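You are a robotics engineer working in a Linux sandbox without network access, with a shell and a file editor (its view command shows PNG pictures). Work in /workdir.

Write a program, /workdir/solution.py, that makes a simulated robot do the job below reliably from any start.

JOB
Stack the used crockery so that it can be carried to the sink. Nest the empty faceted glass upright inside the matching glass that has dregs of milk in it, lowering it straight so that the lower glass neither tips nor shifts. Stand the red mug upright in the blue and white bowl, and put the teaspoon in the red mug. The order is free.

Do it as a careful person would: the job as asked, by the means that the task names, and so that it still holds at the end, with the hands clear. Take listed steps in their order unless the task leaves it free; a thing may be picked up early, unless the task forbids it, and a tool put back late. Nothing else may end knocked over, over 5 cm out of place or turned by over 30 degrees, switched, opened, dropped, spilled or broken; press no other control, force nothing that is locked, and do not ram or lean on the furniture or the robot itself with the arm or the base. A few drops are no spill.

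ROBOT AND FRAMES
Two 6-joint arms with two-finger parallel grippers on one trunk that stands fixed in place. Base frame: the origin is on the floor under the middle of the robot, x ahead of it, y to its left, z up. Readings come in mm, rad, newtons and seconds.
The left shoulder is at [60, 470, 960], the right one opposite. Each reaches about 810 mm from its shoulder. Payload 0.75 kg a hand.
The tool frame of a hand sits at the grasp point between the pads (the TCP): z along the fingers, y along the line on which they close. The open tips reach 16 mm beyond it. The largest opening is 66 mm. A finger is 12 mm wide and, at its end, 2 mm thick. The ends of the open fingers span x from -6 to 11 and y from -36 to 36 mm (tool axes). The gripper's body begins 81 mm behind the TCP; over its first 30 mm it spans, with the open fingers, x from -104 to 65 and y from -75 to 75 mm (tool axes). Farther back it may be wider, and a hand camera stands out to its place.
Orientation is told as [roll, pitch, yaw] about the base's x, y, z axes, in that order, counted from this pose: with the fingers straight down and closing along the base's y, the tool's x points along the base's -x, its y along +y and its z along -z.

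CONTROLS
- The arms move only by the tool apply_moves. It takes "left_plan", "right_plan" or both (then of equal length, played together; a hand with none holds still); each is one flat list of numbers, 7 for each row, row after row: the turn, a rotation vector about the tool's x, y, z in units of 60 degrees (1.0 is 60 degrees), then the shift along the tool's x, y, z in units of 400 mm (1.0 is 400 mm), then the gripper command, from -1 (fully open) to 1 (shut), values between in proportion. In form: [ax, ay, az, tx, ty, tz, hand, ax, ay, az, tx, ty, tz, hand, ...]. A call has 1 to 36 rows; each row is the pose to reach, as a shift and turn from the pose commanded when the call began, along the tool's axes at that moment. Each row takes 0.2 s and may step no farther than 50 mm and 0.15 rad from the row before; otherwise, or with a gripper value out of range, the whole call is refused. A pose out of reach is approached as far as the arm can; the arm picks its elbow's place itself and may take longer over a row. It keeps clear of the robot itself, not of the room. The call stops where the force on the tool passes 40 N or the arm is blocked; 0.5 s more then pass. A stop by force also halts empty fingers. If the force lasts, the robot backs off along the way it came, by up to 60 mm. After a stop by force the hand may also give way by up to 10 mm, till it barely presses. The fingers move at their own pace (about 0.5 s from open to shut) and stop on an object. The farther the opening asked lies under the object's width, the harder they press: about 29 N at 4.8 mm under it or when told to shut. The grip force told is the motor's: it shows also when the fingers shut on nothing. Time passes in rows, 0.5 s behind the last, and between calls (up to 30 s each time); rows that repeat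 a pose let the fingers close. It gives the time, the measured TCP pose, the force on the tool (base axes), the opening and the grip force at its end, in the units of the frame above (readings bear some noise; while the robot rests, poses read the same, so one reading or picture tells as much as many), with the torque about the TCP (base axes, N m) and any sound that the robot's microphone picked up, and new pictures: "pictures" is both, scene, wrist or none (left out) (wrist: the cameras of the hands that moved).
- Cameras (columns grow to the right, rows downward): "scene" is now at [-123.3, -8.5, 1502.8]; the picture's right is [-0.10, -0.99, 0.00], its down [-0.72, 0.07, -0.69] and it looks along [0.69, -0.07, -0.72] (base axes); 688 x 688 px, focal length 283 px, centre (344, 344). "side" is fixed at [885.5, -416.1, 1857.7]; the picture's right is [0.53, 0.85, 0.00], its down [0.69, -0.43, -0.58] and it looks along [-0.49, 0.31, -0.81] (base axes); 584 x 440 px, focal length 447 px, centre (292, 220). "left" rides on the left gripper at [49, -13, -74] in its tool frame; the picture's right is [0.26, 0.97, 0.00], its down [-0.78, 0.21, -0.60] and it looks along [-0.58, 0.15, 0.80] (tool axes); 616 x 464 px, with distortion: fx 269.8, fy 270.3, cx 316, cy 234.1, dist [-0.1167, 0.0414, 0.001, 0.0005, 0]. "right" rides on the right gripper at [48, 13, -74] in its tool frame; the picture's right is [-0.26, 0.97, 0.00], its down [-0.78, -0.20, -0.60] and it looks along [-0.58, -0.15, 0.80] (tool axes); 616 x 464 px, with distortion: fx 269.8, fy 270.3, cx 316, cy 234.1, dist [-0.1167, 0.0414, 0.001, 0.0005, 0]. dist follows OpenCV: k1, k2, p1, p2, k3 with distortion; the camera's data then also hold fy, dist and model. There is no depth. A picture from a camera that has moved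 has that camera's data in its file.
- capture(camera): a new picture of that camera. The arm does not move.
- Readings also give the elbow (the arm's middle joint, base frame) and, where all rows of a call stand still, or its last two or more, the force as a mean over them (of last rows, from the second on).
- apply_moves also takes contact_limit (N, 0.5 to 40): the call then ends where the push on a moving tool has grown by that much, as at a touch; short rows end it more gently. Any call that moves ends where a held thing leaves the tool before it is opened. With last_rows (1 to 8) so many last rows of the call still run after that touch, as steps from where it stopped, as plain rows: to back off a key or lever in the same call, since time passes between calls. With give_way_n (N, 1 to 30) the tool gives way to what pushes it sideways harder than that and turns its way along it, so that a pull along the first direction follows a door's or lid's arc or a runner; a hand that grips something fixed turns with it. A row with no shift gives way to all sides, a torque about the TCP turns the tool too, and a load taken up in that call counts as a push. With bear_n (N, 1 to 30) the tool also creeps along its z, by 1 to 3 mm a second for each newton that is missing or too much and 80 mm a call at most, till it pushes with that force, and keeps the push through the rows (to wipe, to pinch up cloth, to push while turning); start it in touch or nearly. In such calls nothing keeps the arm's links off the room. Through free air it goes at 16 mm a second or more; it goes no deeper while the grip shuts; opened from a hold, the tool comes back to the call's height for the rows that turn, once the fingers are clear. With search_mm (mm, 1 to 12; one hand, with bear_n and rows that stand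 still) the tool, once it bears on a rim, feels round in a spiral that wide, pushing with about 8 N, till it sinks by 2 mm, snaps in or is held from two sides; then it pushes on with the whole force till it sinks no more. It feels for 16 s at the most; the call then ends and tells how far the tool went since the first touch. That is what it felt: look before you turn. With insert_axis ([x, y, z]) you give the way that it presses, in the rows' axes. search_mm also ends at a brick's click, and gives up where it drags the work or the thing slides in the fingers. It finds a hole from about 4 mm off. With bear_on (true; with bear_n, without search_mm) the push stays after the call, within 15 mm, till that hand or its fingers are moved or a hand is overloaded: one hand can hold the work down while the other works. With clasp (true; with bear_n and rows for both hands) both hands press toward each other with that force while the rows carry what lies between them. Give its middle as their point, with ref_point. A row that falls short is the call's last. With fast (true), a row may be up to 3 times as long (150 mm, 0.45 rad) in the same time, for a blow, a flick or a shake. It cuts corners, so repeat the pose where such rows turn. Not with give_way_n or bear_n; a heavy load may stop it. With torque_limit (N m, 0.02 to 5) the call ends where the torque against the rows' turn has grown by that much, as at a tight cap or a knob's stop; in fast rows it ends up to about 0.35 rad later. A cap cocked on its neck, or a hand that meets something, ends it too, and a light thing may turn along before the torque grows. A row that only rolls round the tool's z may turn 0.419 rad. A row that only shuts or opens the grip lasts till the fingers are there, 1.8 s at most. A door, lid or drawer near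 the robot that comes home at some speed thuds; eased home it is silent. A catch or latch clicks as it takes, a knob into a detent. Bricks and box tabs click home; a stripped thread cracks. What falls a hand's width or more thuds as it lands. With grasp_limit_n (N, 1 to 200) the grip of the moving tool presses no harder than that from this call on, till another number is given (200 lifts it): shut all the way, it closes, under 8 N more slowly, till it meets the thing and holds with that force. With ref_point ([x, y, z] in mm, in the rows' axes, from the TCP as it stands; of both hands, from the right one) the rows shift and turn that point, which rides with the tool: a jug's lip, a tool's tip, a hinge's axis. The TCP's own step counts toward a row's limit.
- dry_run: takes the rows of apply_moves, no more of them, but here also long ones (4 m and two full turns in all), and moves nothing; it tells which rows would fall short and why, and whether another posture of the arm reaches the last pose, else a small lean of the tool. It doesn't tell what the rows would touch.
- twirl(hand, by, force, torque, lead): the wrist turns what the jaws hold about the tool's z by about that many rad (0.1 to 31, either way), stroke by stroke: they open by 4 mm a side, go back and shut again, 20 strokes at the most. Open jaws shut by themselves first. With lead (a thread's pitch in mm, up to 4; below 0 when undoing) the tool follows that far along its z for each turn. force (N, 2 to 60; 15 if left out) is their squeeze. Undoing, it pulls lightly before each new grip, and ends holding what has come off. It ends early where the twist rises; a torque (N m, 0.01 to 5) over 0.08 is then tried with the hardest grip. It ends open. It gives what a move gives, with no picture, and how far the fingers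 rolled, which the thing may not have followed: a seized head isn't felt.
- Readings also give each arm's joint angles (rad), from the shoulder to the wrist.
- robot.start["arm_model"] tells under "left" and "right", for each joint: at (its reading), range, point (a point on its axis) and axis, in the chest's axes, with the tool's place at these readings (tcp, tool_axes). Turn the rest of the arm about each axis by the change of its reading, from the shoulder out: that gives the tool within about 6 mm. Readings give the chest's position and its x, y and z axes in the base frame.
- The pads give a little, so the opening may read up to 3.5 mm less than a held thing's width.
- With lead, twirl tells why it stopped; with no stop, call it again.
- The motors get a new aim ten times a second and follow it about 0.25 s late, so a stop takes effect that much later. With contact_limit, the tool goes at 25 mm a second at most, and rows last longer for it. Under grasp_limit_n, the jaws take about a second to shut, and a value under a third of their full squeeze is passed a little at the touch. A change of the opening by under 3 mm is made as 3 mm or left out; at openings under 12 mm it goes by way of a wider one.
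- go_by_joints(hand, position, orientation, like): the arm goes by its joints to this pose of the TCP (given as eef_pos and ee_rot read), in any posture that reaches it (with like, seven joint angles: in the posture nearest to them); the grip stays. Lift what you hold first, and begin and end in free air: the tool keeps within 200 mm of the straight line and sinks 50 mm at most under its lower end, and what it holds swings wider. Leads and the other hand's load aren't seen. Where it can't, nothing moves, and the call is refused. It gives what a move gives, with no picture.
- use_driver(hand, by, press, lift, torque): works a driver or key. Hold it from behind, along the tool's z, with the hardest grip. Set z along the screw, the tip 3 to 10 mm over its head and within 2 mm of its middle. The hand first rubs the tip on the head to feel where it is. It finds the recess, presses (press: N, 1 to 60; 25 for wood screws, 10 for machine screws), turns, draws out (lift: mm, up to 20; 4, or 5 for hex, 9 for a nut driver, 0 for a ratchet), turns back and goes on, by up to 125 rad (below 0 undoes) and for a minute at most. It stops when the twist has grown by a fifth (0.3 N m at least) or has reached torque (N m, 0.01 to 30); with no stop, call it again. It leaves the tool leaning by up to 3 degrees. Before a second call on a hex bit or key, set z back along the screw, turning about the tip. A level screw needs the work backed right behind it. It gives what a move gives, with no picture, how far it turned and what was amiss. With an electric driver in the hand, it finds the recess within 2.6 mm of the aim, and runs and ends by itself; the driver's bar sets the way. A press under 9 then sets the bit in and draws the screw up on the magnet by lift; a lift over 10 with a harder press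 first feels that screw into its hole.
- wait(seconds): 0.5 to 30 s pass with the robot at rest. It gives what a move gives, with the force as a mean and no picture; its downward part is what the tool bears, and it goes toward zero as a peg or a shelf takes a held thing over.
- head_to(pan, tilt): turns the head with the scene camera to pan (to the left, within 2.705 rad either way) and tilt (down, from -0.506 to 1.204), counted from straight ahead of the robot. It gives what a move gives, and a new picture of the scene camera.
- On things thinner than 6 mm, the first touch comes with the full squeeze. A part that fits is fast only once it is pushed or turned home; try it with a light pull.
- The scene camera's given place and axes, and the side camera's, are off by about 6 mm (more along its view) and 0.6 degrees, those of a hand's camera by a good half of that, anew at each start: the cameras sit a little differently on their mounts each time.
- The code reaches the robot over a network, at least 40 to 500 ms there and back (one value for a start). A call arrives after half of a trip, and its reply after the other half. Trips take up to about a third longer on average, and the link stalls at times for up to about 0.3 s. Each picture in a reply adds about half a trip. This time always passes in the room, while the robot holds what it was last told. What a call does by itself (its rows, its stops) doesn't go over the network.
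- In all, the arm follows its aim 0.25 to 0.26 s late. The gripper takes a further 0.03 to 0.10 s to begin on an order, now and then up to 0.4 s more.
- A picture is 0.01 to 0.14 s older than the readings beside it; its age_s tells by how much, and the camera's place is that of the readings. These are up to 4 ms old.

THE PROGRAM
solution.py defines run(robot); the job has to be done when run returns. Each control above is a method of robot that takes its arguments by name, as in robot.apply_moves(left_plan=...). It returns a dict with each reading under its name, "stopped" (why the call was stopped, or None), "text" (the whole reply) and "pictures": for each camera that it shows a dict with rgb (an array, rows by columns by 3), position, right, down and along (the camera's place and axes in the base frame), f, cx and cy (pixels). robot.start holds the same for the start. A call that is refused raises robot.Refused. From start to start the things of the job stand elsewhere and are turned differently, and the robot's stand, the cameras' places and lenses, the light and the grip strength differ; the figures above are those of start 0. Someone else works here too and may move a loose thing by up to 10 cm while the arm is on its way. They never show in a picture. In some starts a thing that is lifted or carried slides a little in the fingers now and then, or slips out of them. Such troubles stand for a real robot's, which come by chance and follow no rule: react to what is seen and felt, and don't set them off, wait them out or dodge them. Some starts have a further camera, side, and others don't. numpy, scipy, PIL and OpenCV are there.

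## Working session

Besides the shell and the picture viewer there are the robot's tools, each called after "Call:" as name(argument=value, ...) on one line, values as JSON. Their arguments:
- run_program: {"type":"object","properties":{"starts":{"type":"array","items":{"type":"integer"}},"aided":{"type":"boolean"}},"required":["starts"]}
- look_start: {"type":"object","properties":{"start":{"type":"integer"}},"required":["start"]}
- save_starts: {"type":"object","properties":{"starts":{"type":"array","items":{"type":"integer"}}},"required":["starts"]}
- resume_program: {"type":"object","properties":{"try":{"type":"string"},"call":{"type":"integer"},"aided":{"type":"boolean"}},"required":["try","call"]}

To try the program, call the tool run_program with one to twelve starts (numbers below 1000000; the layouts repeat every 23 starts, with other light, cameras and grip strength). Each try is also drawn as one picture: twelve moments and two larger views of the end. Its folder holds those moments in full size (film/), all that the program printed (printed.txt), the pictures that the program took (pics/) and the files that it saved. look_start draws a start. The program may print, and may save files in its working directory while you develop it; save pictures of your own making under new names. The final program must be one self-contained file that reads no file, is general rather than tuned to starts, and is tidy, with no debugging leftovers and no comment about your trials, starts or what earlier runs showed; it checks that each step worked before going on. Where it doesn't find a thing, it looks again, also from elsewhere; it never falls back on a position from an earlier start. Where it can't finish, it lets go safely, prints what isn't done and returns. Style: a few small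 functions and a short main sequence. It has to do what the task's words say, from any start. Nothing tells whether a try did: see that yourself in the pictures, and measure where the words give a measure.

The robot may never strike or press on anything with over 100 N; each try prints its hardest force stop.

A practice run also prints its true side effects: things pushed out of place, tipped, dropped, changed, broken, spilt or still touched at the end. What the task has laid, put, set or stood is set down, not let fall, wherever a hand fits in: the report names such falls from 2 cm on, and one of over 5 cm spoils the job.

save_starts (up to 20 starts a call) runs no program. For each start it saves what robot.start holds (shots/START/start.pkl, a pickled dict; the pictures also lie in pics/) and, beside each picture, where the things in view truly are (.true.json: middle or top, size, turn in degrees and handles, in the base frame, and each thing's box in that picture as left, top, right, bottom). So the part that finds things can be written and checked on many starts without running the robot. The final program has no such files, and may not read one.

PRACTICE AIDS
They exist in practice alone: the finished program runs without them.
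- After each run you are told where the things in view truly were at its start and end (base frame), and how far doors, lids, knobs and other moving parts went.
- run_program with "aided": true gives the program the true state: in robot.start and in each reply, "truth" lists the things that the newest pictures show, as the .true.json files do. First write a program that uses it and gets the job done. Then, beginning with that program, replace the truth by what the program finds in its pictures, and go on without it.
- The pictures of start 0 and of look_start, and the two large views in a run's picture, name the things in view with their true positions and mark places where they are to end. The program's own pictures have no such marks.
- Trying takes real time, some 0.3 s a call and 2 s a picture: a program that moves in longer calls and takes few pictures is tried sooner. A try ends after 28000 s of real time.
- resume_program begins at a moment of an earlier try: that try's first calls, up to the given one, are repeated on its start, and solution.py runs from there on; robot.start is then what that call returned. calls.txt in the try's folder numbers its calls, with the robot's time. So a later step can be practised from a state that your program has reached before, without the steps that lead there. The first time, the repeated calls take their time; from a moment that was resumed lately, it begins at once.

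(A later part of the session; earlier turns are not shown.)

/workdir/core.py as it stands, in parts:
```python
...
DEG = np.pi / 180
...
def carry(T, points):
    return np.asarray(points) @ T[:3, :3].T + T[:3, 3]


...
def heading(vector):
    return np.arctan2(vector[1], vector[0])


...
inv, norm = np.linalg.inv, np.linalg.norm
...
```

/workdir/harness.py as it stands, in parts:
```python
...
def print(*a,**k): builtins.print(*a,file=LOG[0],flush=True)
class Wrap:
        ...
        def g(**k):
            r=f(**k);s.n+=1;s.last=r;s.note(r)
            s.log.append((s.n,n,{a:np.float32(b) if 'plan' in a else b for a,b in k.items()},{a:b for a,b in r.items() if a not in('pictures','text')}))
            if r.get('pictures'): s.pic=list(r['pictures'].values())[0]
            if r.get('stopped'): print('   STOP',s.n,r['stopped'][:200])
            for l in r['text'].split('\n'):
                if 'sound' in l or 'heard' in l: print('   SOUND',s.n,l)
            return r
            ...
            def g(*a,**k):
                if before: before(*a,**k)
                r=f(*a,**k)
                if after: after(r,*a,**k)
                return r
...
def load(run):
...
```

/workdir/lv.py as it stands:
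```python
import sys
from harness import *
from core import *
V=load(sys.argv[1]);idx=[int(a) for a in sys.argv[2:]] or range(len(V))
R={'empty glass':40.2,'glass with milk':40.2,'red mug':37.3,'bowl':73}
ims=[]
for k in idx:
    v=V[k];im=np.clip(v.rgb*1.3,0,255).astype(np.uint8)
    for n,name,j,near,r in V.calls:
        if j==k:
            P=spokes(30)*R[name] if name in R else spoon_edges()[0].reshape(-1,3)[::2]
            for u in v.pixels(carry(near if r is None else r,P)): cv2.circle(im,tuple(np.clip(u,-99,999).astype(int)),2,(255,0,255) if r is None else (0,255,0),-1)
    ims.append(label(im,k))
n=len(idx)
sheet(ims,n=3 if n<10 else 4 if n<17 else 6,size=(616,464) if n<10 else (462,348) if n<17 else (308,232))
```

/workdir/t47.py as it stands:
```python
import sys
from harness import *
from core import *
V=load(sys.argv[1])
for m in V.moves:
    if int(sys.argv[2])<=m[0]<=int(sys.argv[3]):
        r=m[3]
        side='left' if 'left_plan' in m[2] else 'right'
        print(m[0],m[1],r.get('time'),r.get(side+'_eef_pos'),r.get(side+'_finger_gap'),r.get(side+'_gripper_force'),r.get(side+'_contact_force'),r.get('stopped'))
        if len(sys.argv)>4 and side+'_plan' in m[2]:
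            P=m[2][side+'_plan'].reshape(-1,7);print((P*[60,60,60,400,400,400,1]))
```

```bash
cd /workdir && grep -n -i -B12 -A6 "Trouble: the teaspoon" runs/016_start69/log.txt | cut -c1-230 | head -48
```

```text
84-  IS_IN v41 teaspoon False 0.92 [514.   0. 920.] yaw 0 tilt 0.0 False
85- v42 c190 teaspoon: a=0.76 [506.8   0.4 920. ] yaw 0 tilt 0.0 d [-0.7 -5.1  0. ] | err [-2.2 -0.6  0. ] true yaw 1.0 tilt 0
86- v43 c192 teaspoon: a=0.83 [507.7   0.8 920. ] yaw 0 tilt 0.0 d [0.9 0.4 0. ] | err [-1.3 -0.2  0. ] true yaw 1.0 tilt 0
87-  located teaspoon [507.7   0.8 920. ] yaw 0 tilt 0.0 | err [-1.3 -0.2  0. ] true yaw 1.0 tilt 0
88-PLAN t421 teaspoon left tilt -40 [-1.   0.7  1.   0.6  1.1 -1.3]  [-0.9 -0.1  0.1  2.   0.3  2.3] [-0.5  0.2  2.6] 39
89- v44 c194 teaspoon: a=0.86 [506.4   0.2 920. ] yaw 1 tilt 0.0 d [-1.4 -0.5  0. ] | err [-2.6 -0.8  0. ] true yaw 1.0 tilt 0
90- v45 c196 teaspoon: a=0.71 [506.8   0.3 920. ] yaw 2 tilt 0.0 d [0.4 0.1 0. ] | err [-2.2 -0.7  0. ] true yaw 1.0 tilt 0
91-   lower c208 left 8.3 gap 27.7 off [-0.3 -0.6] 27:30.3/7 .. 9:11.3/6 6:8.4/8 3:8.3/11 -0:8.3/14 -3:8.2/16 5:8.3/3
92- v46 c211 HELD teaspoon: a=0.82 [507.1  -0.1 937.2] yaw 1 tilt 0.2 hold [-32.9  -0.5  51.1] chg [-1.9 -0.5  1.6  0.   0.   0. ] | err [-0.9 -1.1  3.2] true yaw 2.0 tilt 4
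93- v41 c211 red mug: a=0.93 [ 450.3  220.  1026.6] yaw 92 tilt 6.6 d [ 0.1  0.3 -0.5] | err [-5.3 -2.1  0.1] true yaw 95.0 tilt 5
94-  carried c213 t463 lowest 152 off [-0.4 -0.8] [-0.4  0.2  1.  -0.4  1.5 -2.6]
95- v47 c214 HELD teaspoon: a=0.51 None  | err [-15.6  24.8   3.2] true yaw -57.0 tilt 111
96:Trouble: the teaspoon does not show in the hand.
97-  carried c215 t470 lowest 145 off [-19.2  32.1] [-1.1  0.5  0.8  0.6  1.4 -1.1]
98-   lower c220 left -0.8 gap 7.8 off [0.3 0.6] 0:4.8/7 .. -3:-0.8/4
99-  let go 7.8 [507.1   0.9 922.2] yaw 2 tilt 0.3
100- v48 c226 red mug: a=0.89 [ 450.2  220.4 1027. ] yaw -0 tilt 5.4 d [-0.6 -0.1  0.5] | err [-4.4 -1.7  0.5] true yaw 95.0 tilt 5
101- v49 c228 red mug: a=0.86 [ 450.5  220.  1026.5] yaw -0 tilt 6.1 d [ 0.3 -0.4 -0.5] | err [-4.1 -2.1  0. ] true yaw 95.0 tilt 5
102-  located red mug [ 450.5  220.  1026.5] yaw 92 tilt 6.1 | err [-4.1 -2.1  0. ] true yaw 95.0 tilt 5
103-  IS_IN v49 teaspoon False 0.86 [506.8   0.3 920. ] yaw 2 tilt 0.0 False
104- v50 c230 teaspoon: a=0.68 [502.9   1.  920. ] yaw 1 tilt 0.0 d [-0.4 -4.8  0. ] | err [-4.1 -1.   0. ] true yaw 2.0 tilt 5
105- v51 c232 teaspoon: a=0.86 [504.6   1.5 920. ] yaw 1 tilt 0.0 d [1.7 0.5 0. ] | err [-2.4 -0.5  0. ] true yaw 2.0 tilt 5
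106-  located teaspoon [504.6   1.5 920. ] yaw 1 tilt 0.0 | err [-2.4 -0.5  0. ] true yaw 2.0 tilt 5
107-PLAN t512 teaspoon left tilt -40 [-1.1  0.7  1.   0.7  1.1 -1.4]  [-0.9  0.1  0.   2.   0.3  2.3] [-0.7  0.1  1.7] 56
108- v52 c234 teaspoon: a=0.86 [504.1   1.6 920. ] yaw 2 tilt 0.0 d [-0.5  0.1  0. ] | err [-2.9 -0.4  0. ] true yaw 2.0 tilt 5
109- v53 c236 teaspoon: a=0.82 [506.    1.7 920. ] yaw 2 tilt 0.0 d [1.9 0.1 0. ] | err [-1.  -0.3  0. ] true yaw 2.0 tilt 5
110-   lower c248 left 7.9 gap 28.2 off [ 1.6 -0.2] 28:28.4/6 .. 9:11.2/6 6:8.1/7 3:8.2/9 -0:7.8/14 -3:7.9/17 6:7.9/3
111- v54 c251 HELD teaspoon: a=0.94 [505.3   4.4 940.7] yaw 3 tilt 0.6 hold [-30.1   0.   48.3] chg [ 1.1  0.  -1.   0.   0.   0. ] | err [-1.7  0.4  0.7] true yaw 2.0 tilt 5
112- v49 c251 red mug: a=0.88 [ 450.9  219.9 1026.1] yaw 92 tilt 6.8 d [ 0.3 -0.1 -0.4] | err [-3.8 -2.2 -0.4] true yaw 95.0 tilt 5
113-   STOP 252 stopped in row 21 (left hand): the held thing left the tool; the commanded pose is now the measured one
114-   SOUND 252 heard: thud
115:Trouble: the teaspoon is not between the fingers.
116-  let go 0.0 None
117- v55 c258 red mug: a=0.81 [ 450.2  220.7 1027.6] yaw -0 tilt 5.8 d [-1.2  0.3  1.5] | err [-4.2 -2.3  1.1] true yaw 94.0 tilt 5
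118- v56 c260 red mug: a=0.91 [ 450.9  219.8 1025.9] yaw -0 tilt 6.2 d [ 0.8 -1.  -1.7] | err [-3.4 -3.3 -0.6] true yaw 94.0 tilt 5
119-  located red mug [ 450.9  219.8 1025.9] yaw 92 tilt 6.2 | err [-3.4 -3.3 -0.6] true yaw 94.0 tilt 5
120-  IS_IN v56 teaspoon False 0.91 [423.8 163.  920. ] yaw 0 tilt 0.0 False
121- v57 c262 teaspoon: a=0.66 None  | err [170.3 178.  873. ] true yaw -160.0 tilt 176
--
143- v65 c282 teaspoon: a=0.32 None  | err [ 105.1 -245.6  873. ] true yaw -160.0 tilt 176
144- v63 c282 teaspoon: a=0.65 None  | err [175. -13. 873.] true yaw -160.0 tilt 176
145- v66 c284 teaspoon: a=0.61 [474.1 189.3 920. ] yaw -180 tilt 0.0 d [ 5.6 -0.2  0. ] | err [239.1 164.3 873. ] true yaw -160.0 tilt 176
146- v67 c286 teaspoon: a=0.51 None  | err [239.1 164.3 873. ] true yaw -160.0 tilt 176
147- v66 c286 teaspoon: a=0.45 None  | err [280.  167.5 873. ] true yaw -160.0 tilt 176
148- v66 c286 teaspoon: a=0.65 None  | err [181. 184. 873.] true yaw -160.0 tilt 176
149- v68 c288 teaspoon: a=0.64 None  | err [158.5 234.  873. ] true yaw -160.0 tilt 176
150- v68 c288 teaspoon: a=0.47 None  | err [314.5 222.  873. ] true yaw -160.0 tilt 176
151- v68 c288 teaspoon: a=0.65 None  | err [143.5 363.  873. ] true yaw -160.0 tilt 176
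```

```bash
cd /workdir && grep -v "None  |" runs/016_start1/log.txt | sed -n '8,26p' | cut -c1-210; python t47.py 016_start1 38 44; grep -B7 -A1 "Trouble: the teaspoon is not" runs/016_start1/log.txt | cut -c1-210; grep -B4 -A3 "Trouble: the red" runs/016_start65/log.txt | cut -c1-210
```

```text
 v6 c18 glass with milk: a=0.66 [ 460.4 -302.3 1010. ] yaw -0 tilt 0.0 d [-0.3  0.7 -0. ] | err [-3.6 -2.3 -0. ] true yaw -175.0 tilt 0
 v7 c20 glass with milk: a=0.66 [ 462.8 -299.9 1010. ] yaw -0 tilt 0.0 d [ 2.3  2.4 -0. ] | err [-1.2  0.1 -0. ] true yaw -175.0 tilt 0
  located glass with milk [ 462.8 -299.9 1010. ] yaw -0 tilt 0.0 | err [-1.2  0.1 -0. ] true yaw -175.0 tilt 0
  IS_IN v7 empty glass False 0.29 [ 392.   -52.7 1010. ] yaw 0 tilt 0.0 False
 v8 c22 empty glass: a=0.55 [ 387.2  -42.8 1010. ] yaw 0 tilt 0.0 d [0.7 0.4 0. ] | err [ 2.2 -0.8  0. ] true yaw 0.0 tilt 0
 v9 c24 empty glass: a=0.73 [ 386.1  -43.3 1010. ] yaw -0 tilt 0.0 d [-1.1 -0.5 -0. ] | err [ 1.1 -1.3  0. ] true yaw 0.0 tilt 0
  located empty glass [ 386.1  -43.3 1010. ] yaw -0 tilt 0.0 | err [ 1.1 -1.3  0. ] true yaw 0.0 tilt 0
PLAN t52 empty glass right tilt 10 [0.9 0.5 1.1 0.2 1.6 1.6]  [-0.3  0.2  1.   0.7 -1.5 -0.4] [-0.7 -0.1 -4.4] 14
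 v10 c26 empty glass: a=0.72 [ 388.2  -42.5 1010.3] yaw -0 tilt 0.0 d [2.1 0.8 0.3] | err [ 3.2 -0.5  0.3] true yaw 0.0 tilt 0
 v11 c28 empty glass: a=0.89 [ 387.8  -42.4 1010.4] yaw -0 tilt 0.0 d [-0.4  0.1  0.1] | err [ 2.8 -0.4  0.4] true yaw 0.0 tilt 0
   lower c39 left 0.7 gap 28.1 off [-0.1 -0.5] 43:20.9/7 .. 34:14.1/6 31:10.1/5 28:7.6/6 25:4.9/5 22:1.9/6 19:0.7/5
 v12 c42 HELD empty glass: a=0.75 [ 385.1  -44.9 1023.5] yaw 1 tilt 1.4 hold [ 6.4 38.3 -5.8] chg [ 1.2 -2.1 -1.9 -1.1  0.4 -1. ] | err [ 2.1 -1.9  1.5] true yaw 2.0 tilt 1
 v7 c42 glass with milk: a=0.59 [ 464.7 -299.4 1010. ] yaw -0 tilt 0.0 d [ 1.9  0.5 -0. ] | err [ 0.7  0.6 -0. ] true yaw -175.0 tilt 0
   STOP 43 stopped in row 15 (right hand): the held thing left the tool; the commanded pose is now the measured one
Trouble: the empty glass is not between the fingers.
  let go 0.0 None
 v13 c49 glass with milk: a=0.67 [ 464.4 -301.5 1010. ] yaw -0 tilt 0.0 d [0.7 0.4 0. ] | err [ 0.4 -1.5 -0. ] true yaw -175.0 tilt 0
 v14 c51 glass with milk: a=0.61 [ 465.2 -300.1 1010. ] yaw -0 tilt 0.0 d [ 0.8  1.4 -0. ] | err [ 1.2 -0.1 -0. ] true yaw -175.0 tilt 0
  located glass with milk [ 465.2 -300.1 1010. ] yaw -0 tilt 0.0 | err [ 1.2 -0.1 -0. ] true yaw -175.0 tilt 0
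38 apply_moves 74.1 [358.9, -75.7, 1008.3] 28.1 0.0 [16.2, 17.2, 5.9] None
39 apply_moves 75.4 [359.0, -75.3, 1007.1] 28.1 0.1 [13.8, 17.2, 5.3] None
40 apply_moves 76.8 [358.7, -75.2, 1006.5] 3.7 21.2 [14.3, 16.8, 4.9] None
41 apply_moves 79.1 [358.4, -76.3, 1018.1] 3.7 21.2 [-14.3, -17.6, -9.2] None
42 capture None None None None None None
43 apply_moves 84.2 [389.8, -191.5, 1136.2] 0.0 16.8 [8.9, 7.1, 10.5] stopped in row 15 (right hand): the held thing left the tool; the commanded pose is now the measured one
44 apply_moves 86.0 [390.1, -191.8, 1135.7] 28.1 0.1 [-6.8, -5.0, -7.7] None
PLAN t913 teaspoon left tilt -10 [-0.7  0.   2.  -0.2  1.1  1.7]  [ 1.2 -0.1 -0.1 -2.3  0.6 -1.3] [-1.5  0.   2.8] 142
 v134 c372 teaspoon: a=0.87 [267.8 194.8 920. ] yaw -129 tilt 0.0 d [-0.7 -1.1  0. ] | err [ 0.8 -1.2  0. ] true yaw -129.0 tilt 0
 v135 c374 teaspoon: a=0.93 [267.6 195.3 920. ] yaw -129 tilt 0.0 d [-0.1  0.5  0. ] | err [ 0.6 -0.7  0. ] true yaw -129.0 tilt 0
   lower c387 left 6.6 gap 27.8 off [0.3 0.8] 27:30.8/6 .. 4:8.4/7 1:6.5/14 -2:6.5/20 -5:6.7/25 -8:6.6/34 1:6.6/8
 v136 c390 HELD teaspoon: a=1.00 [262.6 196.6 934.3] yaw -129 tilt 0.2 hold [-45.8  -0.5  24.2] chg [-2.  -0.5  0.3  0.  -0.   0. ] | err [-1.4 -1.4 -0.7] true yaw -129.0 tilt 1
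 v131 c390 red mug: a=0.99 [ 301.8  405.8 1026.3] yaw -92 tilt 5.0 d [-0.  -0.   0.1] | err [-2.5  2.8 -0.2] true yaw -91.0 tilt 4
   STOP 391 stopped in row 14 (left hand): the held thing left the tool; the commanded pose is now the measured one
Trouble: the teaspoon is not between the fingers.
  let go 0.0 None
--
  located teaspoon [317.4 283.5 920. ] yaw -127 tilt 0.0 | err [1.4 0.5 0. ] true yaw -127.0 tilt 5
PLAN t980 teaspoon left tilt 25 [-0.9  0.   2.   0.5  1.2  1.1] relay [ 1.2 -0.1 -0.  -2.3  0.5 -1.3] [-1.5  0.   2.4] 155
 v141 c405 teaspoon: a=0.92 [316.5 282.5 920. ] yaw -127 tilt 0.0 d [-0.9 -1.   0. ] | err [ 0.5 -0.5  0. ] true yaw -127.0 tilt 5
 v142 c407 teaspoon: a=0.99 [316.6 282.6 920. ] yaw -127 tilt 0.0 d [0.1 0.1 0. ] | err [ 0.6 -0.4  0. ] true yaw -127.0 tilt 5
   lower c420 left 6.3 gap 28.5 off [0.4 0.1] 31:31.0/6 .. 8:8.6/7 5:6.3/12 2:6.2/18 -1:6.2/24 -4:6.0/31 5:6.3/12
 v143 c423 HELD teaspoon: a=0.99 [315.2 284.6 933. ] yaw -127 tilt 0.2 hold [ 3.3  0.  16.4] chg [0. 0. 0. 0. 0. 0.] | err [ 0.2  0.6 -0. ] true yaw -127.0 tilt 11
   STOP 424 stopped in row 7 (left hand): the held thing left the tool; the commanded pose is now the measured one
Trouble: the teaspoon is not between the fingers.
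  let go 0.0 None
   lower c100 left 1.1 gap 28.2 off [-0.7  1. ] 49:29.2/6 .. 16:4.9/5 13:2.6/5 10:2.3/5 7:1.9/6 4:1.5/8 12:1.1/-2
 v21 c103 HELD red mug: a=0.97 [ 521.1   28.8 1024.2] yaw 39 tilt 3.6 hold [  5.5 -35.9  -3.1] chg [-4.   2.2  1.5 -1.2  2.9 -0.1] | err [-0.2  2.8  0.7] true yaw 39.0 tilt 4
 v16 c103 bowl: a=0.72 [502.2 323.4 988. ] yaw -0 tilt 0.0 d [-0.2 -0.7  0. ] | err [-0.8  0.4  0. ] true yaw -169.0 tilt 0
   STOP 104 stopped in row 9 (left hand): the held thing left the tool; the commanded pose is now the measured one
Trouble: the red mug is not between the fingers.
  let go 0.0 None
 v22 c110 bowl: a=0.70 [503.2 322.3 988. ] yaw -0 tilt 0.0 d [ 0.5 -0.1 -0. ] | err [ 0.2 -0.7  0. ] true yaw -169.0 tilt 0
 v23 c112 bowl: a=0.70 [501.8 323.6 988. ] yaw -0 tilt 0.0 d [-1.3  1.3 -0. ] | err [-1.2  0.6  0. ] true yaw -169.0 tilt 0
```

View /workdir/runs/016_start1/film.png

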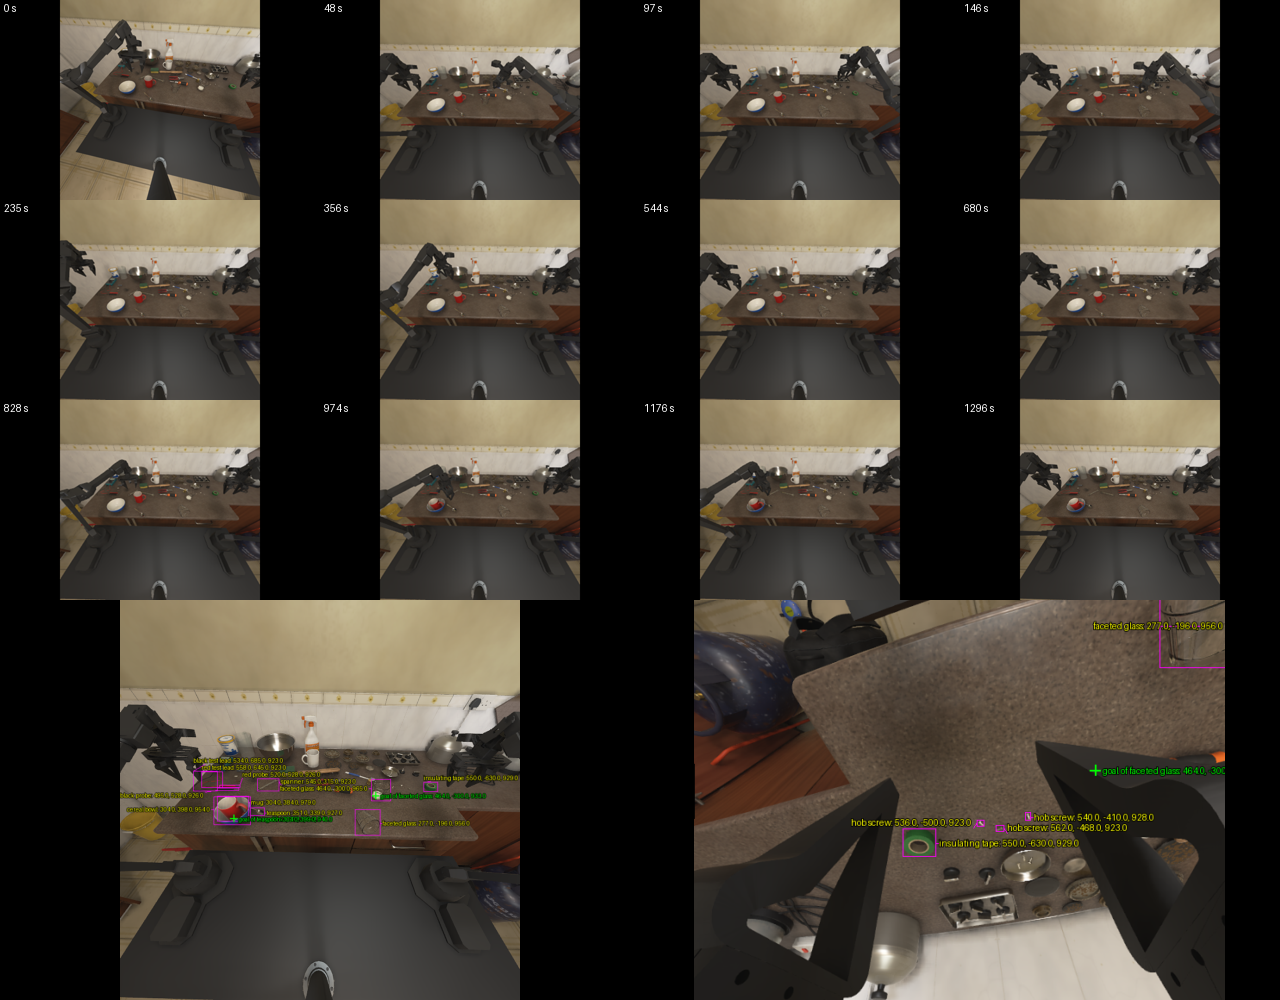

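```bash
cd /workdir
python - <<'EOF'
import pickle,numpy as np
np.set_printoptions(precision=2,suppress=True)
R=pickle.load(open('/workdir/t54.pkl','rb'))
for lo,hi in((0,.6),(.6,.85),(.85,1.15),(1.15,9)):
    T=np.array([r[4:] for r in R if r[3]<18 and lo<r[-2]<hi]);F=np.array([r[4:] for r in R if r[3]>=18 and lo<r[-2]<hi])
    print(lo,hi,len(T),len(F))
    if len(T):print('  T',np.percentile(T,[0,5],0)[:,:6].ravel())
    if len(F):print('  F',np.percentile(F,[95,100],0)[:,:6].ravel())
EOF
grep -B9 -A8 "Trouble: the red mug does" runs/016_start75/log.txt | cut -c1-200; grep -B3 "Trouble: the red mug is no" runs/016_start75/log.txt | cut -c1-200;  grep -B8 "Trouble: the teaspoon does" runs/016_start72/log.txt | cut -c1-200
```

```text
0 0.6 35 5
  T [0.47 0.56 0.34 0.03 0.16 0.01 0.65 0.62 0.58 0.07 0.24 0.32]
  F [0.22 0.23 0.21 0.21 0.09 0.02 0.23 0.23 0.21 0.22 0.11 0.03]
0.6 0.85 163 0
  T [0.51 0.52 0.3  0.   0.14 0.05 0.61 0.57 0.43 0.02 0.26 0.17]
0.85 1.15 119 232
  T [ 0.27  0.36  0.17  0.    0.2  -0.11  0.42  0.62  0.2   0.02  0.45 -0.06]
  F [ 0.25  0.33  0.2   0.2   0.15 -0.02  0.29  0.42  0.27  0.27  0.19  0.08]
1.15 9 3 78
  T [ 0.35  0.57  0.14  0.18  0.39 -0.17  0.36  0.59  0.14  0.18  0.42 -0.16]
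  F [ 0.3   0.41  0.27  0.19  0.18 -0.01  0.33  0.51  0.36  0.28  0.24  0.04]
 v19 c76 red mug: a=0.98 [ 452.4  100.1 1012.3] yaw -60 tilt 0.0 d [ 4.9 -3.7 -2.7] | err [-8.1  3.7 -2.2] true yaw -60.0 tilt 0
 v20 c78 red mug: a=0.98 [ 455.8   96.9 1014.5] yaw -60 tilt 0.0 d [ 3.5 -3.3  2.1] | err [-4.7  0.4 -0. ] true yaw -60.0 tilt 0
   lower c87 left 0.5 gap 28.1 off [ 0.9 -0.1] 25:20.1/5 .. 20:16.3/6 16:12.8/7 13:10.1/8 10:6.7/7 7:3.4/7 4:0.5/6
 v21 c90 HELD red mug: a=1.00 [ 454.3  100.8 1019.1] yaw -59 tilt 1.4 hold [  5.9 -36.5  -6.5] chg [-3.2  1.6  0.7 -0.2  0.8 -1.1] | err [-2.8  1.3 -2.4] true yaw -55.0 tilt 2
 v16 c90 bowl: a=1.00 [409.  275.2 988. ] yaw -0 tilt 0.0 d [ 1.1 -0.7  0. ] | err [-3.   1.2  0. ] true yaw -21.0 tilt 0
  carried c91 t200 lowest 111 off [1.  0.2] [-0.3 -0.2  1.7 -0.4  1.4 -2.1]
 v22 c92 HELD red mug: a=1.00 [ 406.5  281.1 1126.5] yaw -60 tilt 0.2 hold [  6.  -36.2  -7. ] chg [ 0.1  0.3 -0.5 -0.1 -0.  -0.2] | err [-2.2  0.1 -1. ] true yaw -57.0 tilt 1
  MOVED? v22 bowl False sum -4.0 seen 9 at [ 0 -1]
   lower c113 left 2.8 gap 6.8 off [-0.5 -1.8] 86:73.4/0 .. 8:6.9/12 5:5.3/16 2:3.5/14 -1:2.8/20 -4:2.7/23 1:2.8/8
Trouble: the red mug does not come to rest where it should.
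  carried c114 t241 lowest 108 off [-2.   0.9] [-0.7  0.3  1.  -0.3  1.4 -2.5]
   lower c122 left 11.0 gap 6.8 off [-1.  -1.2] 29:20.6/4 .. 25:15.9/4 21:11.7/7 18:11.5/4 15:11.4/13 21:11.0/-3
  let go 6.8 [ 454.8   95.8 1014.5] yaw -60 tilt 0.4
 v23 c128 bowl: a=1.00 [413.2 272.9 988. ] yaw 0 tilt 0.0 d [ 0.8  0.1 -0. ] | err [-2.8 -0.1  0. ] true yaw -22.0 tilt 0
 v24 c130 bowl: a=1.00 [413.  274.1 988. ] yaw 0 tilt 0.0 d [-0.2  1.2  0. ] | err [-3.   1.1  0. ] true yaw -22.0 tilt 0
  located bowl [413.  274.1 988. ] yaw 0 tilt 0.0 | err [-3.   1.1  0. ] true yaw -22.0 tilt 0
  IS_IN v24 red mug False 0.29 [ 455.8   96.9 1014.5] yaw -60 tilt 0.0 False
 v25 c132 red mug: a=0.83 [ 457.1   91.3 1015. ] yaw 0 tilt 0.0 d [ 0.7 -0.   0.5] | err [-5.4  0.9  0.5] true yaw -60.0 tilt 0
PLAN t288 red mug left tilt 30 [-0.7  0.3  1.4 -0.3  1.  -2.5]  [-0.7 -0.1  1.   1.4 -0.  -1.5] [-1.7  0.4  0. ] 29
 v27 c136 red mug: a=1.00 [ 457.4   91.1 1014.7] yaw -56 tilt 0.0 d [ 0.4 -0.2 -0.3] | err [-5.1  0.7  0.2] true yaw -60.0 tilt 0
 v28 c138 red mug: a=0.27 None  | err [ 2.6 52.5  0.2] true yaw -61.0 tilt 0
Trouble: the red mug is no longer where it was.
 v146 c386 teaspoon: a=0.86 [372.6 219.6 920. ] yaw 178 tilt 0.0 d [ 1.1 -0.4  0. ] | err [ 1.6 -0.4  0. ] true yaw 178.0 tilt 0
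   lower c398 left 7.5 gap 27.7 off [-0.9 -0.3] 21:27.9/6 .. 4:9.7/6 1:7.4/9 -2:7.3/17 -5:7.3/18 -8:7.2/22 1:7.5/2
 v147 c401 HELD teaspoon: a=1.00 [368.9 223.7 935.7] yaw 177 tilt 0.1 hold [-45.1  -1.   29.8] chg [-2.4 -1.   0.6  0.   0.   0. ] | err [-1.1  0.7  5.7] true yaw 177.0 tilt 7
 v142 c401 red mug: a=0.93 [ 433.1  405.2 1027.2] yaw 0 tilt 4.9 d [0.2 0.1 0.4] | err [-2.   0.9  0.7] true yaw 2.0 tilt 5
  carried c403 t1118 lowest 145 off [0.6 0.3] [-0.5 -0.3  1.8  0.8  0.9  2.2]
 v148 c404 HELD teaspoon: a=1.00 [ 452.8  407.8 1131.3] yaw -165 tilt 73.4 hold [-47.5  -0.8  30.5] chg [-2.4  0.2  0.6  0.   0.   0. ] | err [-13.2  -4.2   4.3] true yaw -20.0 tilt 92
  MOVED? v148 red mug False sum -22.4 seen 28 at [-1 -1]
   lower c411 left 87.5 gap 8.2 off [-1.9  0.9] 110:100.2/8 .. 102:92.4/6 94:87.7/11 86:87.1/13 94:87.5/-3
Trouble: the teaspoon does not come to rest where it should.
```

```bash
cd /workdir && sed -n '15,62p' runs/016_start15/log.txt | cut -c1-200 | grep -v "located\|true yaw 123"
```

```text
PLAN t54 empty glass right tilt 30 [0.4 0.1 1.7 0.4 0.9 2.3]  [-0.6  0.5 -0.8  1.5  1.2  0.1] [-0.3  0.2  0.2] 14
   lower c37 left 1.4 gap 27.9 off [ 0.1 -0.2] 17:22.4/7 .. 12:18.0/6 8:14.5/7 5:11.0/6 2:8.6/7 -1:5.5/7 -4:1.4/7
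 v12 c40 HELD empty glass: a=0.86 [ 508.2 -259.3 1016.8] yaw 1 tilt 1.9 hold [ 4.9 38.1 -5.3] chg [-2.5 -2.3 -4.1  0.2  2.8 -0.9] | err [-2.8 -1.3 -0.2] true yaw 118.0 tilt 1
 v7 c40 glass with milk: a=0.65 [ 601.8 -401.1 1010. ] yaw -0 tilt 0.0 d [-3.1  0.2 -0. ] | err [-4.2 -0.1 -0. ] true yaw 119.0 tilt 0
  carried c41 t83 lowest 130 off [ 0.1 -2. ] [0.1 0.4 0.9 0.2 1.4 2.8]
 v13 c42 HELD empty glass: a=0.80 [ 601.4 -403.3 1141.2] yaw -30 tilt 0.5 hold [ 4.6 37.9 -5.8] chg [-0.2 -0.2 -0.5 -0.   0.3 -0.1] | err [-3.6 -1.3  0.2] true yaw 87.0 tilt 1
  MOVED? v13 glass with milk False sum -45.6 seen 61 at [ 3 -3]
   lower c53 left 20.1 gap 4.8 off [-2.   0.3] 91:66.4/8 .. 67:43.7/6 59:36.1/6 51:28.0/5 45:22.3/-4 40:21.4/7 44:20.1/-6
Trouble: the empty glass does not come to rest where it should.
  carried c54 t102 lowest 134 off [0.2 0.6] [0.4 0.2 1.1 0.3 1.4 2.5]
   lower c61 left 2.4 gap 4.4 off [0.3 2.1] 5:7.9/6 .. 2:3.9/10 -1:3.6/10 -4:2.4/14 0:2.4/3
  let go 4.4 [ 513.8 -254.  1012.8] yaw -0 tilt 0.7
 v14 c67 glass with milk: a=0.59 [ 603.  -401.9 1010. ] yaw -0 tilt 0.0 d [0.7 0.2 0. ] | err [-4.  -0.9  0. ] true yaw 120.0 tilt 0
 v15 c69 glass with milk: a=0.67 [ 603.5 -401.2 1010. ] yaw -0 tilt 0.0 d [ 0.5  0.7 -0. ] | err [-3.5 -0.2 -0. ] true yaw 120.0 tilt 0
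  IS_IN v15 empty glass False 0.37 [ 513.5 -255.9 1007.4] yaw 0 tilt 0.0 False
 v16 c71 empty glass: a=0.61 [ 522.9 -243.  1010. ] yaw -0 tilt 0.0 d [-1.6 -1.1  2.6] | err [-2.1 -0.   0. ] true yaw 125.0 tilt 0
 v17 c73 empty glass: a=0.78 [ 522.6 -242.3 1010. ] yaw 0 tilt 0.0 d [-0.3  0.7 -0. ] | err [-2.4  0.7 -0. ] true yaw 125.0 tilt 0
PLAN t140 empty glass right tilt 30 [0.3 0.3 1.5 0.5 1.3 1.7]  [-0.7 -0.   0.1  1.5  0.7  0.1] [-0.7  0.2  0.4] 32
 v18 c75 empty glass: a=0.96 [ 522.5 -242.6 1008. ] yaw 0 tilt 0.0 d [-0.1 -0.3 -2. ] | err [-2.5  0.4 -2. ] true yaw 125.0 tilt 0
 v19 c77 empty glass: a=0.96 [ 523.  -242.4 1008.3] yaw 0 tilt 0.0 d [0.5 0.2 0.3] | err [-2.   0.6 -1.7] true yaw 125.0 tilt 0
   lower c88 left 1.2 gap 27.9 off [ 0.  -0.9] 17:22.7/7 .. 12:18.8/7 7:13.3/6 4:11.1/6 1:8.2/7 -2:5.1/6 -5:1.2/7
 v20 c91 HELD empty glass: a=0.82 [ 520.7 -246.3 1019.8] yaw -2 tilt 1.8 hold [ 4.3 38.5 -2.1] chg [-3.1 -1.9 -0.8 -1.2  1.9  2.5] | err [-1.3 -0.3 -1.2] true yaw 120.0 tilt 2
 v15 c91 glass with milk: a=0.68 [ 603.  -400.9 1010. ] yaw 0 tilt 0.0 d [-0.5  0.3 -0. ] | err [-4.   0.1 -0. ] true yaw 120.0 tilt 0
   STOP 92 stopped in row 11 (right hand): the held thing left the tool; the commanded pose is now the measured one
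Trouble: the empty glass is not between the fingers.
  let go 0.0 None
 v21 c98 glass with milk: a=0.59 [ 603.1 -401.3 1010. ] yaw 0 tilt 0.0 d [-0.4  0.6  0. ] | err [-3.9 -0.3  0. ] true yaw 120.0 tilt 0
 v22 c100 glass with milk: a=0.64 [ 602.9 -401.2 1010. ] yaw -0 tilt 0.0 d [-0.2  0.1 -0. ] | err [-4.1 -0.2 -0. ] true yaw 120.0 tilt 0
  IS_IN v22 empty glass False 0.45 [ 549.5 -299.1 1010. ] yaw 0 tilt 0.0 False
 v23 c102 empty glass: a=0.67 [ 497.  -266.2 1010. ] yaw -0 tilt 0.0 d [-0.6 -0.6  0. ] | err [-3.  -0.2  0. ] true yaw 110.0 tilt 0
 v24 c104 empty glass: a=0.83 [ 496.  -265.1 1010. ] yaw 0 tilt 0.0 d [-0.9  1.1  0. ] | err [-4.   0.9  0. ] true yaw 110.0 tilt 0
PLAN t196 empty glass right tilt 30 [0.2 0.3 1.5 0.5 1.4 1.4]  [-0.7 -0.1  0.1  1.6  0.7  0.1] [-0.7  0.   0.3] 50
 v25 c106 empty glass: a=0.99 [ 497.3 -265.9 1007.9] yaw 0 tilt 0.0 d [ 1.3 -0.7 -2.1] | err [-2.7  0.1 -2.1] true yaw 110.0 tilt 0
 v26 c108 empty glass: a=0.99 [ 497.4 -265.8 1008.3] yaw -0 tilt 0.0 d [0.1 0.  0.4] | err [-2.6  0.2 -1.7] true yaw 110.0 tilt 0
   lower c118 left -1.4 gap 27.9 off [1.  0.6] 14:22.2/7 .. 5:13.4/7 2:10.6/7 -1:7.9/7 -4:4.3/7 -7:1.7/6 -10:-1.4/7
 v27 c121 HELD empty glass: a=0.83 [ 498.8 -271.3 1020.6] yaw -1 tilt 1.5 hold [ 5.1 37.9 -7.1] chg [-3.6 -2.5 -3.5 -0.4  1.7  0.3] | err [-2.2 -1.3 -0.4] true yaw 104.0 tilt 1
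 v22 c121 glass with milk: a=0.64 [ 602.9 -401.2 1010. ] yaw -0 tilt 0.0 d [-0.  -0.1  0. ] | err [-4.1 -0.2 -0. ] true yaw 120.0 tilt 0
  carried c122 t227 lowest 128 off [0.2 0.4] [0.1 0.3 0.9 0.2 1.4 2.7]
 v28 c123 HELD empty glass: a=0.81 [ 602.4 -400.7 1139.3] yaw -75 tilt 0.5 hold [ 4.9 37.4 -8. ] chg [-0.2 -0.5 -0.9 -0.1  0.4 -0.3] | err [-3.6 -0.7  0.3] true yaw 30.0 tilt 1
  MOVED? v28 glass with milk False sum -40.6 seen 54 at [ 3 -2]
   lower c142 left 3.6 gap 5.1 off [0.  0.4] 89:68.4/8 .. 27:10.1/4 24:7.3/3 21:5.1/4 18:3.8/2 15:3.6/7 19:3.6/-9
  let go 5.1 [ 603.  -400.8 1043.9] yaw -75 tilt 0.6
```

```bash
cd /workdir && cat > t55.py <<'EOF'
import os,sys,glob
from harness import *
from core import *
for run in [r.split('/')[1] for a in sys.argv[1:] for r in sorted(glob.glob(f'runs/{a}_*/log.pkl'))]:
    D=pickle.load(open(f'runs/{run}/log.pkl','rb'));o=[]
    M={m[0]:m for m in D['moves']}
    for c in D['calls']:
        if c[0]=='held' and c[1]=='teaspoon':
            v=D['views'][c[2]];t=[t for t in v['truth'] if t['name']=='teaspoon' and 'centre' in t]
            T=c[4] if c[4] is not None else c[3];hold=inv(v['tool'])@T;g=inv(hold)
            m=M[v['call']-1][3];side='left' if 'left_plan' in M[v['call']-1][2] else 'right'
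            pitch=-np.arcsin(T[2,0])/DEG
            if t:
                t=t[0];dy=(t['yaw']-heading(T[:,0])/DEG+180)%360-180
                tp=t['tilt']
                o.append(f"[x{carry(g,(3.5,0,16))[0]:.0f} z{carry(g,(3.5,0,16))[2]:.1f} lean {np.arcsin(g[0,2])/DEG:.0f} gap {v['gap']} F{m[side+'_gripper_force']:.0f} p {pitch:.0f}/{tp}{'' if c[4] is not None else ' NONE'}]" if pitch<30 else f"{pitch:.0f}/{tp} gap {v['gap']} dy{dy:.0f}{'' if c[4] is not None else ' NONE'}")
    print(run,*o)
EOF
python t55.py 013 015 016
```

```text
013_start0 [x-48 z2.0 lean -20 gap 7.6 F29 p 1/1] [x-49 z2.0 lean -20 gap 7.6 F29 p 0/1] [x-50 z-0.5 lean -5 gap 8.2 F29 p -0/2] 80/80 gap 8.2 dy-6
013_start1 [x-49 z-0.4 lean 10 gap 8.1 F21 p 0/1] 81/85 gap 8.1 dy8
013_start12 [x-50 z0.9 lean 20 gap 8.0 F23 p 0/1] 73/74 gap 8.0 dy2 [x-49 z1.1 lean 20 gap 8.0 F23 p -0/0] 74/74 gap 8.0 dy3
013_start13 [x-49 z-0.8 lean -5 gap 8.1 F33 p 0/0] 80/80 gap 8.1 dy-0
013_start15
013_start3 [x-50 z-0.6 lean 10 gap 8.1 F31 p 0/0] 73/82 gap 8.1 dy3
013_start7 [x-50 z1.5 lean -30 gap 7.2 F33 p 0/2] [x-50 z1.5 lean -30 gap 7.4 F32 p -0/2] [x-51 z4.0 lean 40 gap 8.0 F33 p -1/5] 80/83 gap 8.0 dy-4
013_start8 [x-49 z2.1 lean 25 gap 7.7 F33 p -0/3] 73/74 gap 7.9 dy4
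015_start48 [x-49 z2.8 lean 30 gap 7.9 F33 p -0/2] 80/91 gap 7.9 dy-128
015_start50 [x-50 z2.7 lean 25 gap 7.9 F33 p -0/2] 73/74 gap 7.9 dy-3
015_start51 [x-50 z1.4 lean 25 gap 7.9 F32 p 0/2] 73/74 gap 7.9 dy-4
015_start52 [x-49 z-0.9 lean 0 gap 8.2 F33 p 0/0] 79/80 gap 8.2 dy-1
015_start55 [x-48 z0.3 lean 5 gap 8.1 F25 p -0/2] 74/74 gap 8.1 dy4
015_start56 [x-49 z1.1 lean 5 gap 8.1 F26 p 0/0] 74/74 gap 8.1 dy-0
015_start57 [x-48 z2.9 lean 35 gap 8.0 F33 p -0/2] 74/74 gap 8.0 dy-0
015_start60 [x-46 z1.3 lean 10 gap 8.2 F33 p 0/0] 73/73 gap 8.2 dy-1
015_start63 [x-49 z1.9 lean 30 gap 8.2 F21 p -1/1] [x-50 z1.9 lean 30 gap 8.2 F21 p 0/3] [x-47 z3.6 lean 30 gap 8.2 F21 p -0/1] 74/75 gap 8.2 dy-2
015_start64 [x-50 z2.0 lean 25 gap 7.9 F32 p 0/1] 73/74 gap 7.9 dy-1
015_start65 [x-48 z0.8 lean 0 gap 8.2 F33 p -0/1] 73/77 gap 8.2 dy1
015_start67 [x-50 z2.2 lean 20 gap 7.9 F33 p 1/1] 74/73 gap 7.9 dy-4
016_start1 [x-50 z-0.5 lean 10 gap 8.1 F21 p -0/1] [x-0 z0.4 lean -25 gap 4.8 F21 p -0/11]
016_start15 [x-50 z-0.1 lean -15 gap 7.5 F32 p -1/0] [x-47 z-0.1 lean -15 gap 7.5 F32 p -0/4] [x-50 z2.7 lean 25 gap 8.2 F32 p -0/1] 74/80 gap 7.8 dy2
016_start65 [x-50 z-0.8 lean 0 gap 8.2 F33 p 1/0] 79/79 gap 8.2 dy3
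016_start69 [x-48 z2.6 lean 40 gap 8.0 F31 p -1/1] [x-48 z2.6 lean 40 gap 8.0 F31 p 0/2] [x-50 z3.5 lean 40 gap 8.0 F31 p -0/4] 74/111 gap 8.2 dy-176 NONE [x-47 z3.2 lean 40 gap 8.2 F31 p -1/5]
016_start7 [x-48 z2.0 lean -30 gap 7.4 F33 p 0/1] [x-48 z2.0 lean -30 gap 7.4 F33 p -0/1] [x-51 z2.0 lean 30 gap 8.0 F33 p -1/1] 73/75 gap 8.0 dy5
016_start71 [x-49 z3.3 lean 30 gap 8.2 F23 p -0/1] 80/81 gap 8.2 dy7
016_start72 [x-51 z0.8 lean 15 gap 8.2 F33 p -0/7] 73/92 gap 8.2 dy145 [x-50 z0.2 lean 10 gap 8.2 F33 p 0/2] 74/78 gap 8.2 dy2
016_start73 [x-50 z2.6 lean 25 gap 8.1 F23 p -0/1] 74/75 gap 8.1 dy2
016_start74 [x-49 z2.3 lean 25 gap 8.1 F32 p -0/1] 73/77 gap 8.1 dy1
016_start75 [x-48 z-2.6 lean 0 gap 8.0 F28 p 0/1] 80/80 gap 8.0 dy0
016_start76 [x-50 z1.1 lean -25 gap 7.5 F31 p 0/2] [x-52 z1.1 lean -25 gap 7.5 F31 p 0/2] [x-51 z3.3 lean 40 gap 8.1 F31 p -1/1] 79/80 gap 8.1 dy-2
016_start77 [x-51 z2.0 lean 25 gap 7.9 F33 p -0/1] 73/73 gap 7.9 dy-2
```

```bash
cd /workdir && sed -n '63,74p' runs/016_start15/log.txt | cut -c1-200; python lv.py 016_start15 29 30 31
```

```text
 v29 c148 glass with milk: a=0.48 [ 602.6 -401.3 1010. ] yaw -0 tilt 0.0 d [-0.3 -0.1  0. ] | err [-4.4 -0.3  0. ] true yaw 121.0 tilt 0
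  IS_IN v29 empty glass False 0.54 [ 602.9 -401.2 1037. ] yaw -75 tilt 0.0 False
 v30 c150 glass with milk: a=0.50 [ 602.3 -401.2 1010. ] yaw 0 tilt 0.0 d [ 0.7 -0.4  0. ] | err [-4.7 -0.2  0. ] true yaw 121.0 tilt 0
 v30 c150 glass with milk: a=0.14 None  | err [ 66.6 -19.3   0. ] true yaw 121.0 tilt 0
 v30 c150 glass with milk: a=0.25 None  | err [-65.4 106.7   0. ] true yaw 121.0 tilt 0
overview glass with milk [array([ 618., -401.]), array([ 653., -218.]), array([571., 339.])]
 v31 c154 glass with milk: a=0.51 [ 602.7 -401.2 1010. ] yaw 0 tilt 0.0 d [0.2 0.4 0. ] | err [-4.3 -0.2  0. ] true yaw 121.0 tilt 0
 v31 c154 glass with milk: a=0.17 None  | err [31.5 71.3  0. ] true yaw 121.0 tilt 0
 v31 c154 glass with milk: a=0.12 None  | err [ 70.5 -12.7   0. ] true yaw 121.0 tilt 0
 v32 c156 glass with milk: a=0.26 None  | err [38.8 64.5  0. ] true yaw 121.0 tilt 0
 v32 c156 glass with milk: a=0.21 None  | err [ -7.7 139.5   0. ] true yaw 121.0 tilt 0
 v32 c156 glass with milk: a=0.22 None  | err [-15.2  81.    0. ] true yaw 121.0 tilt 0
```

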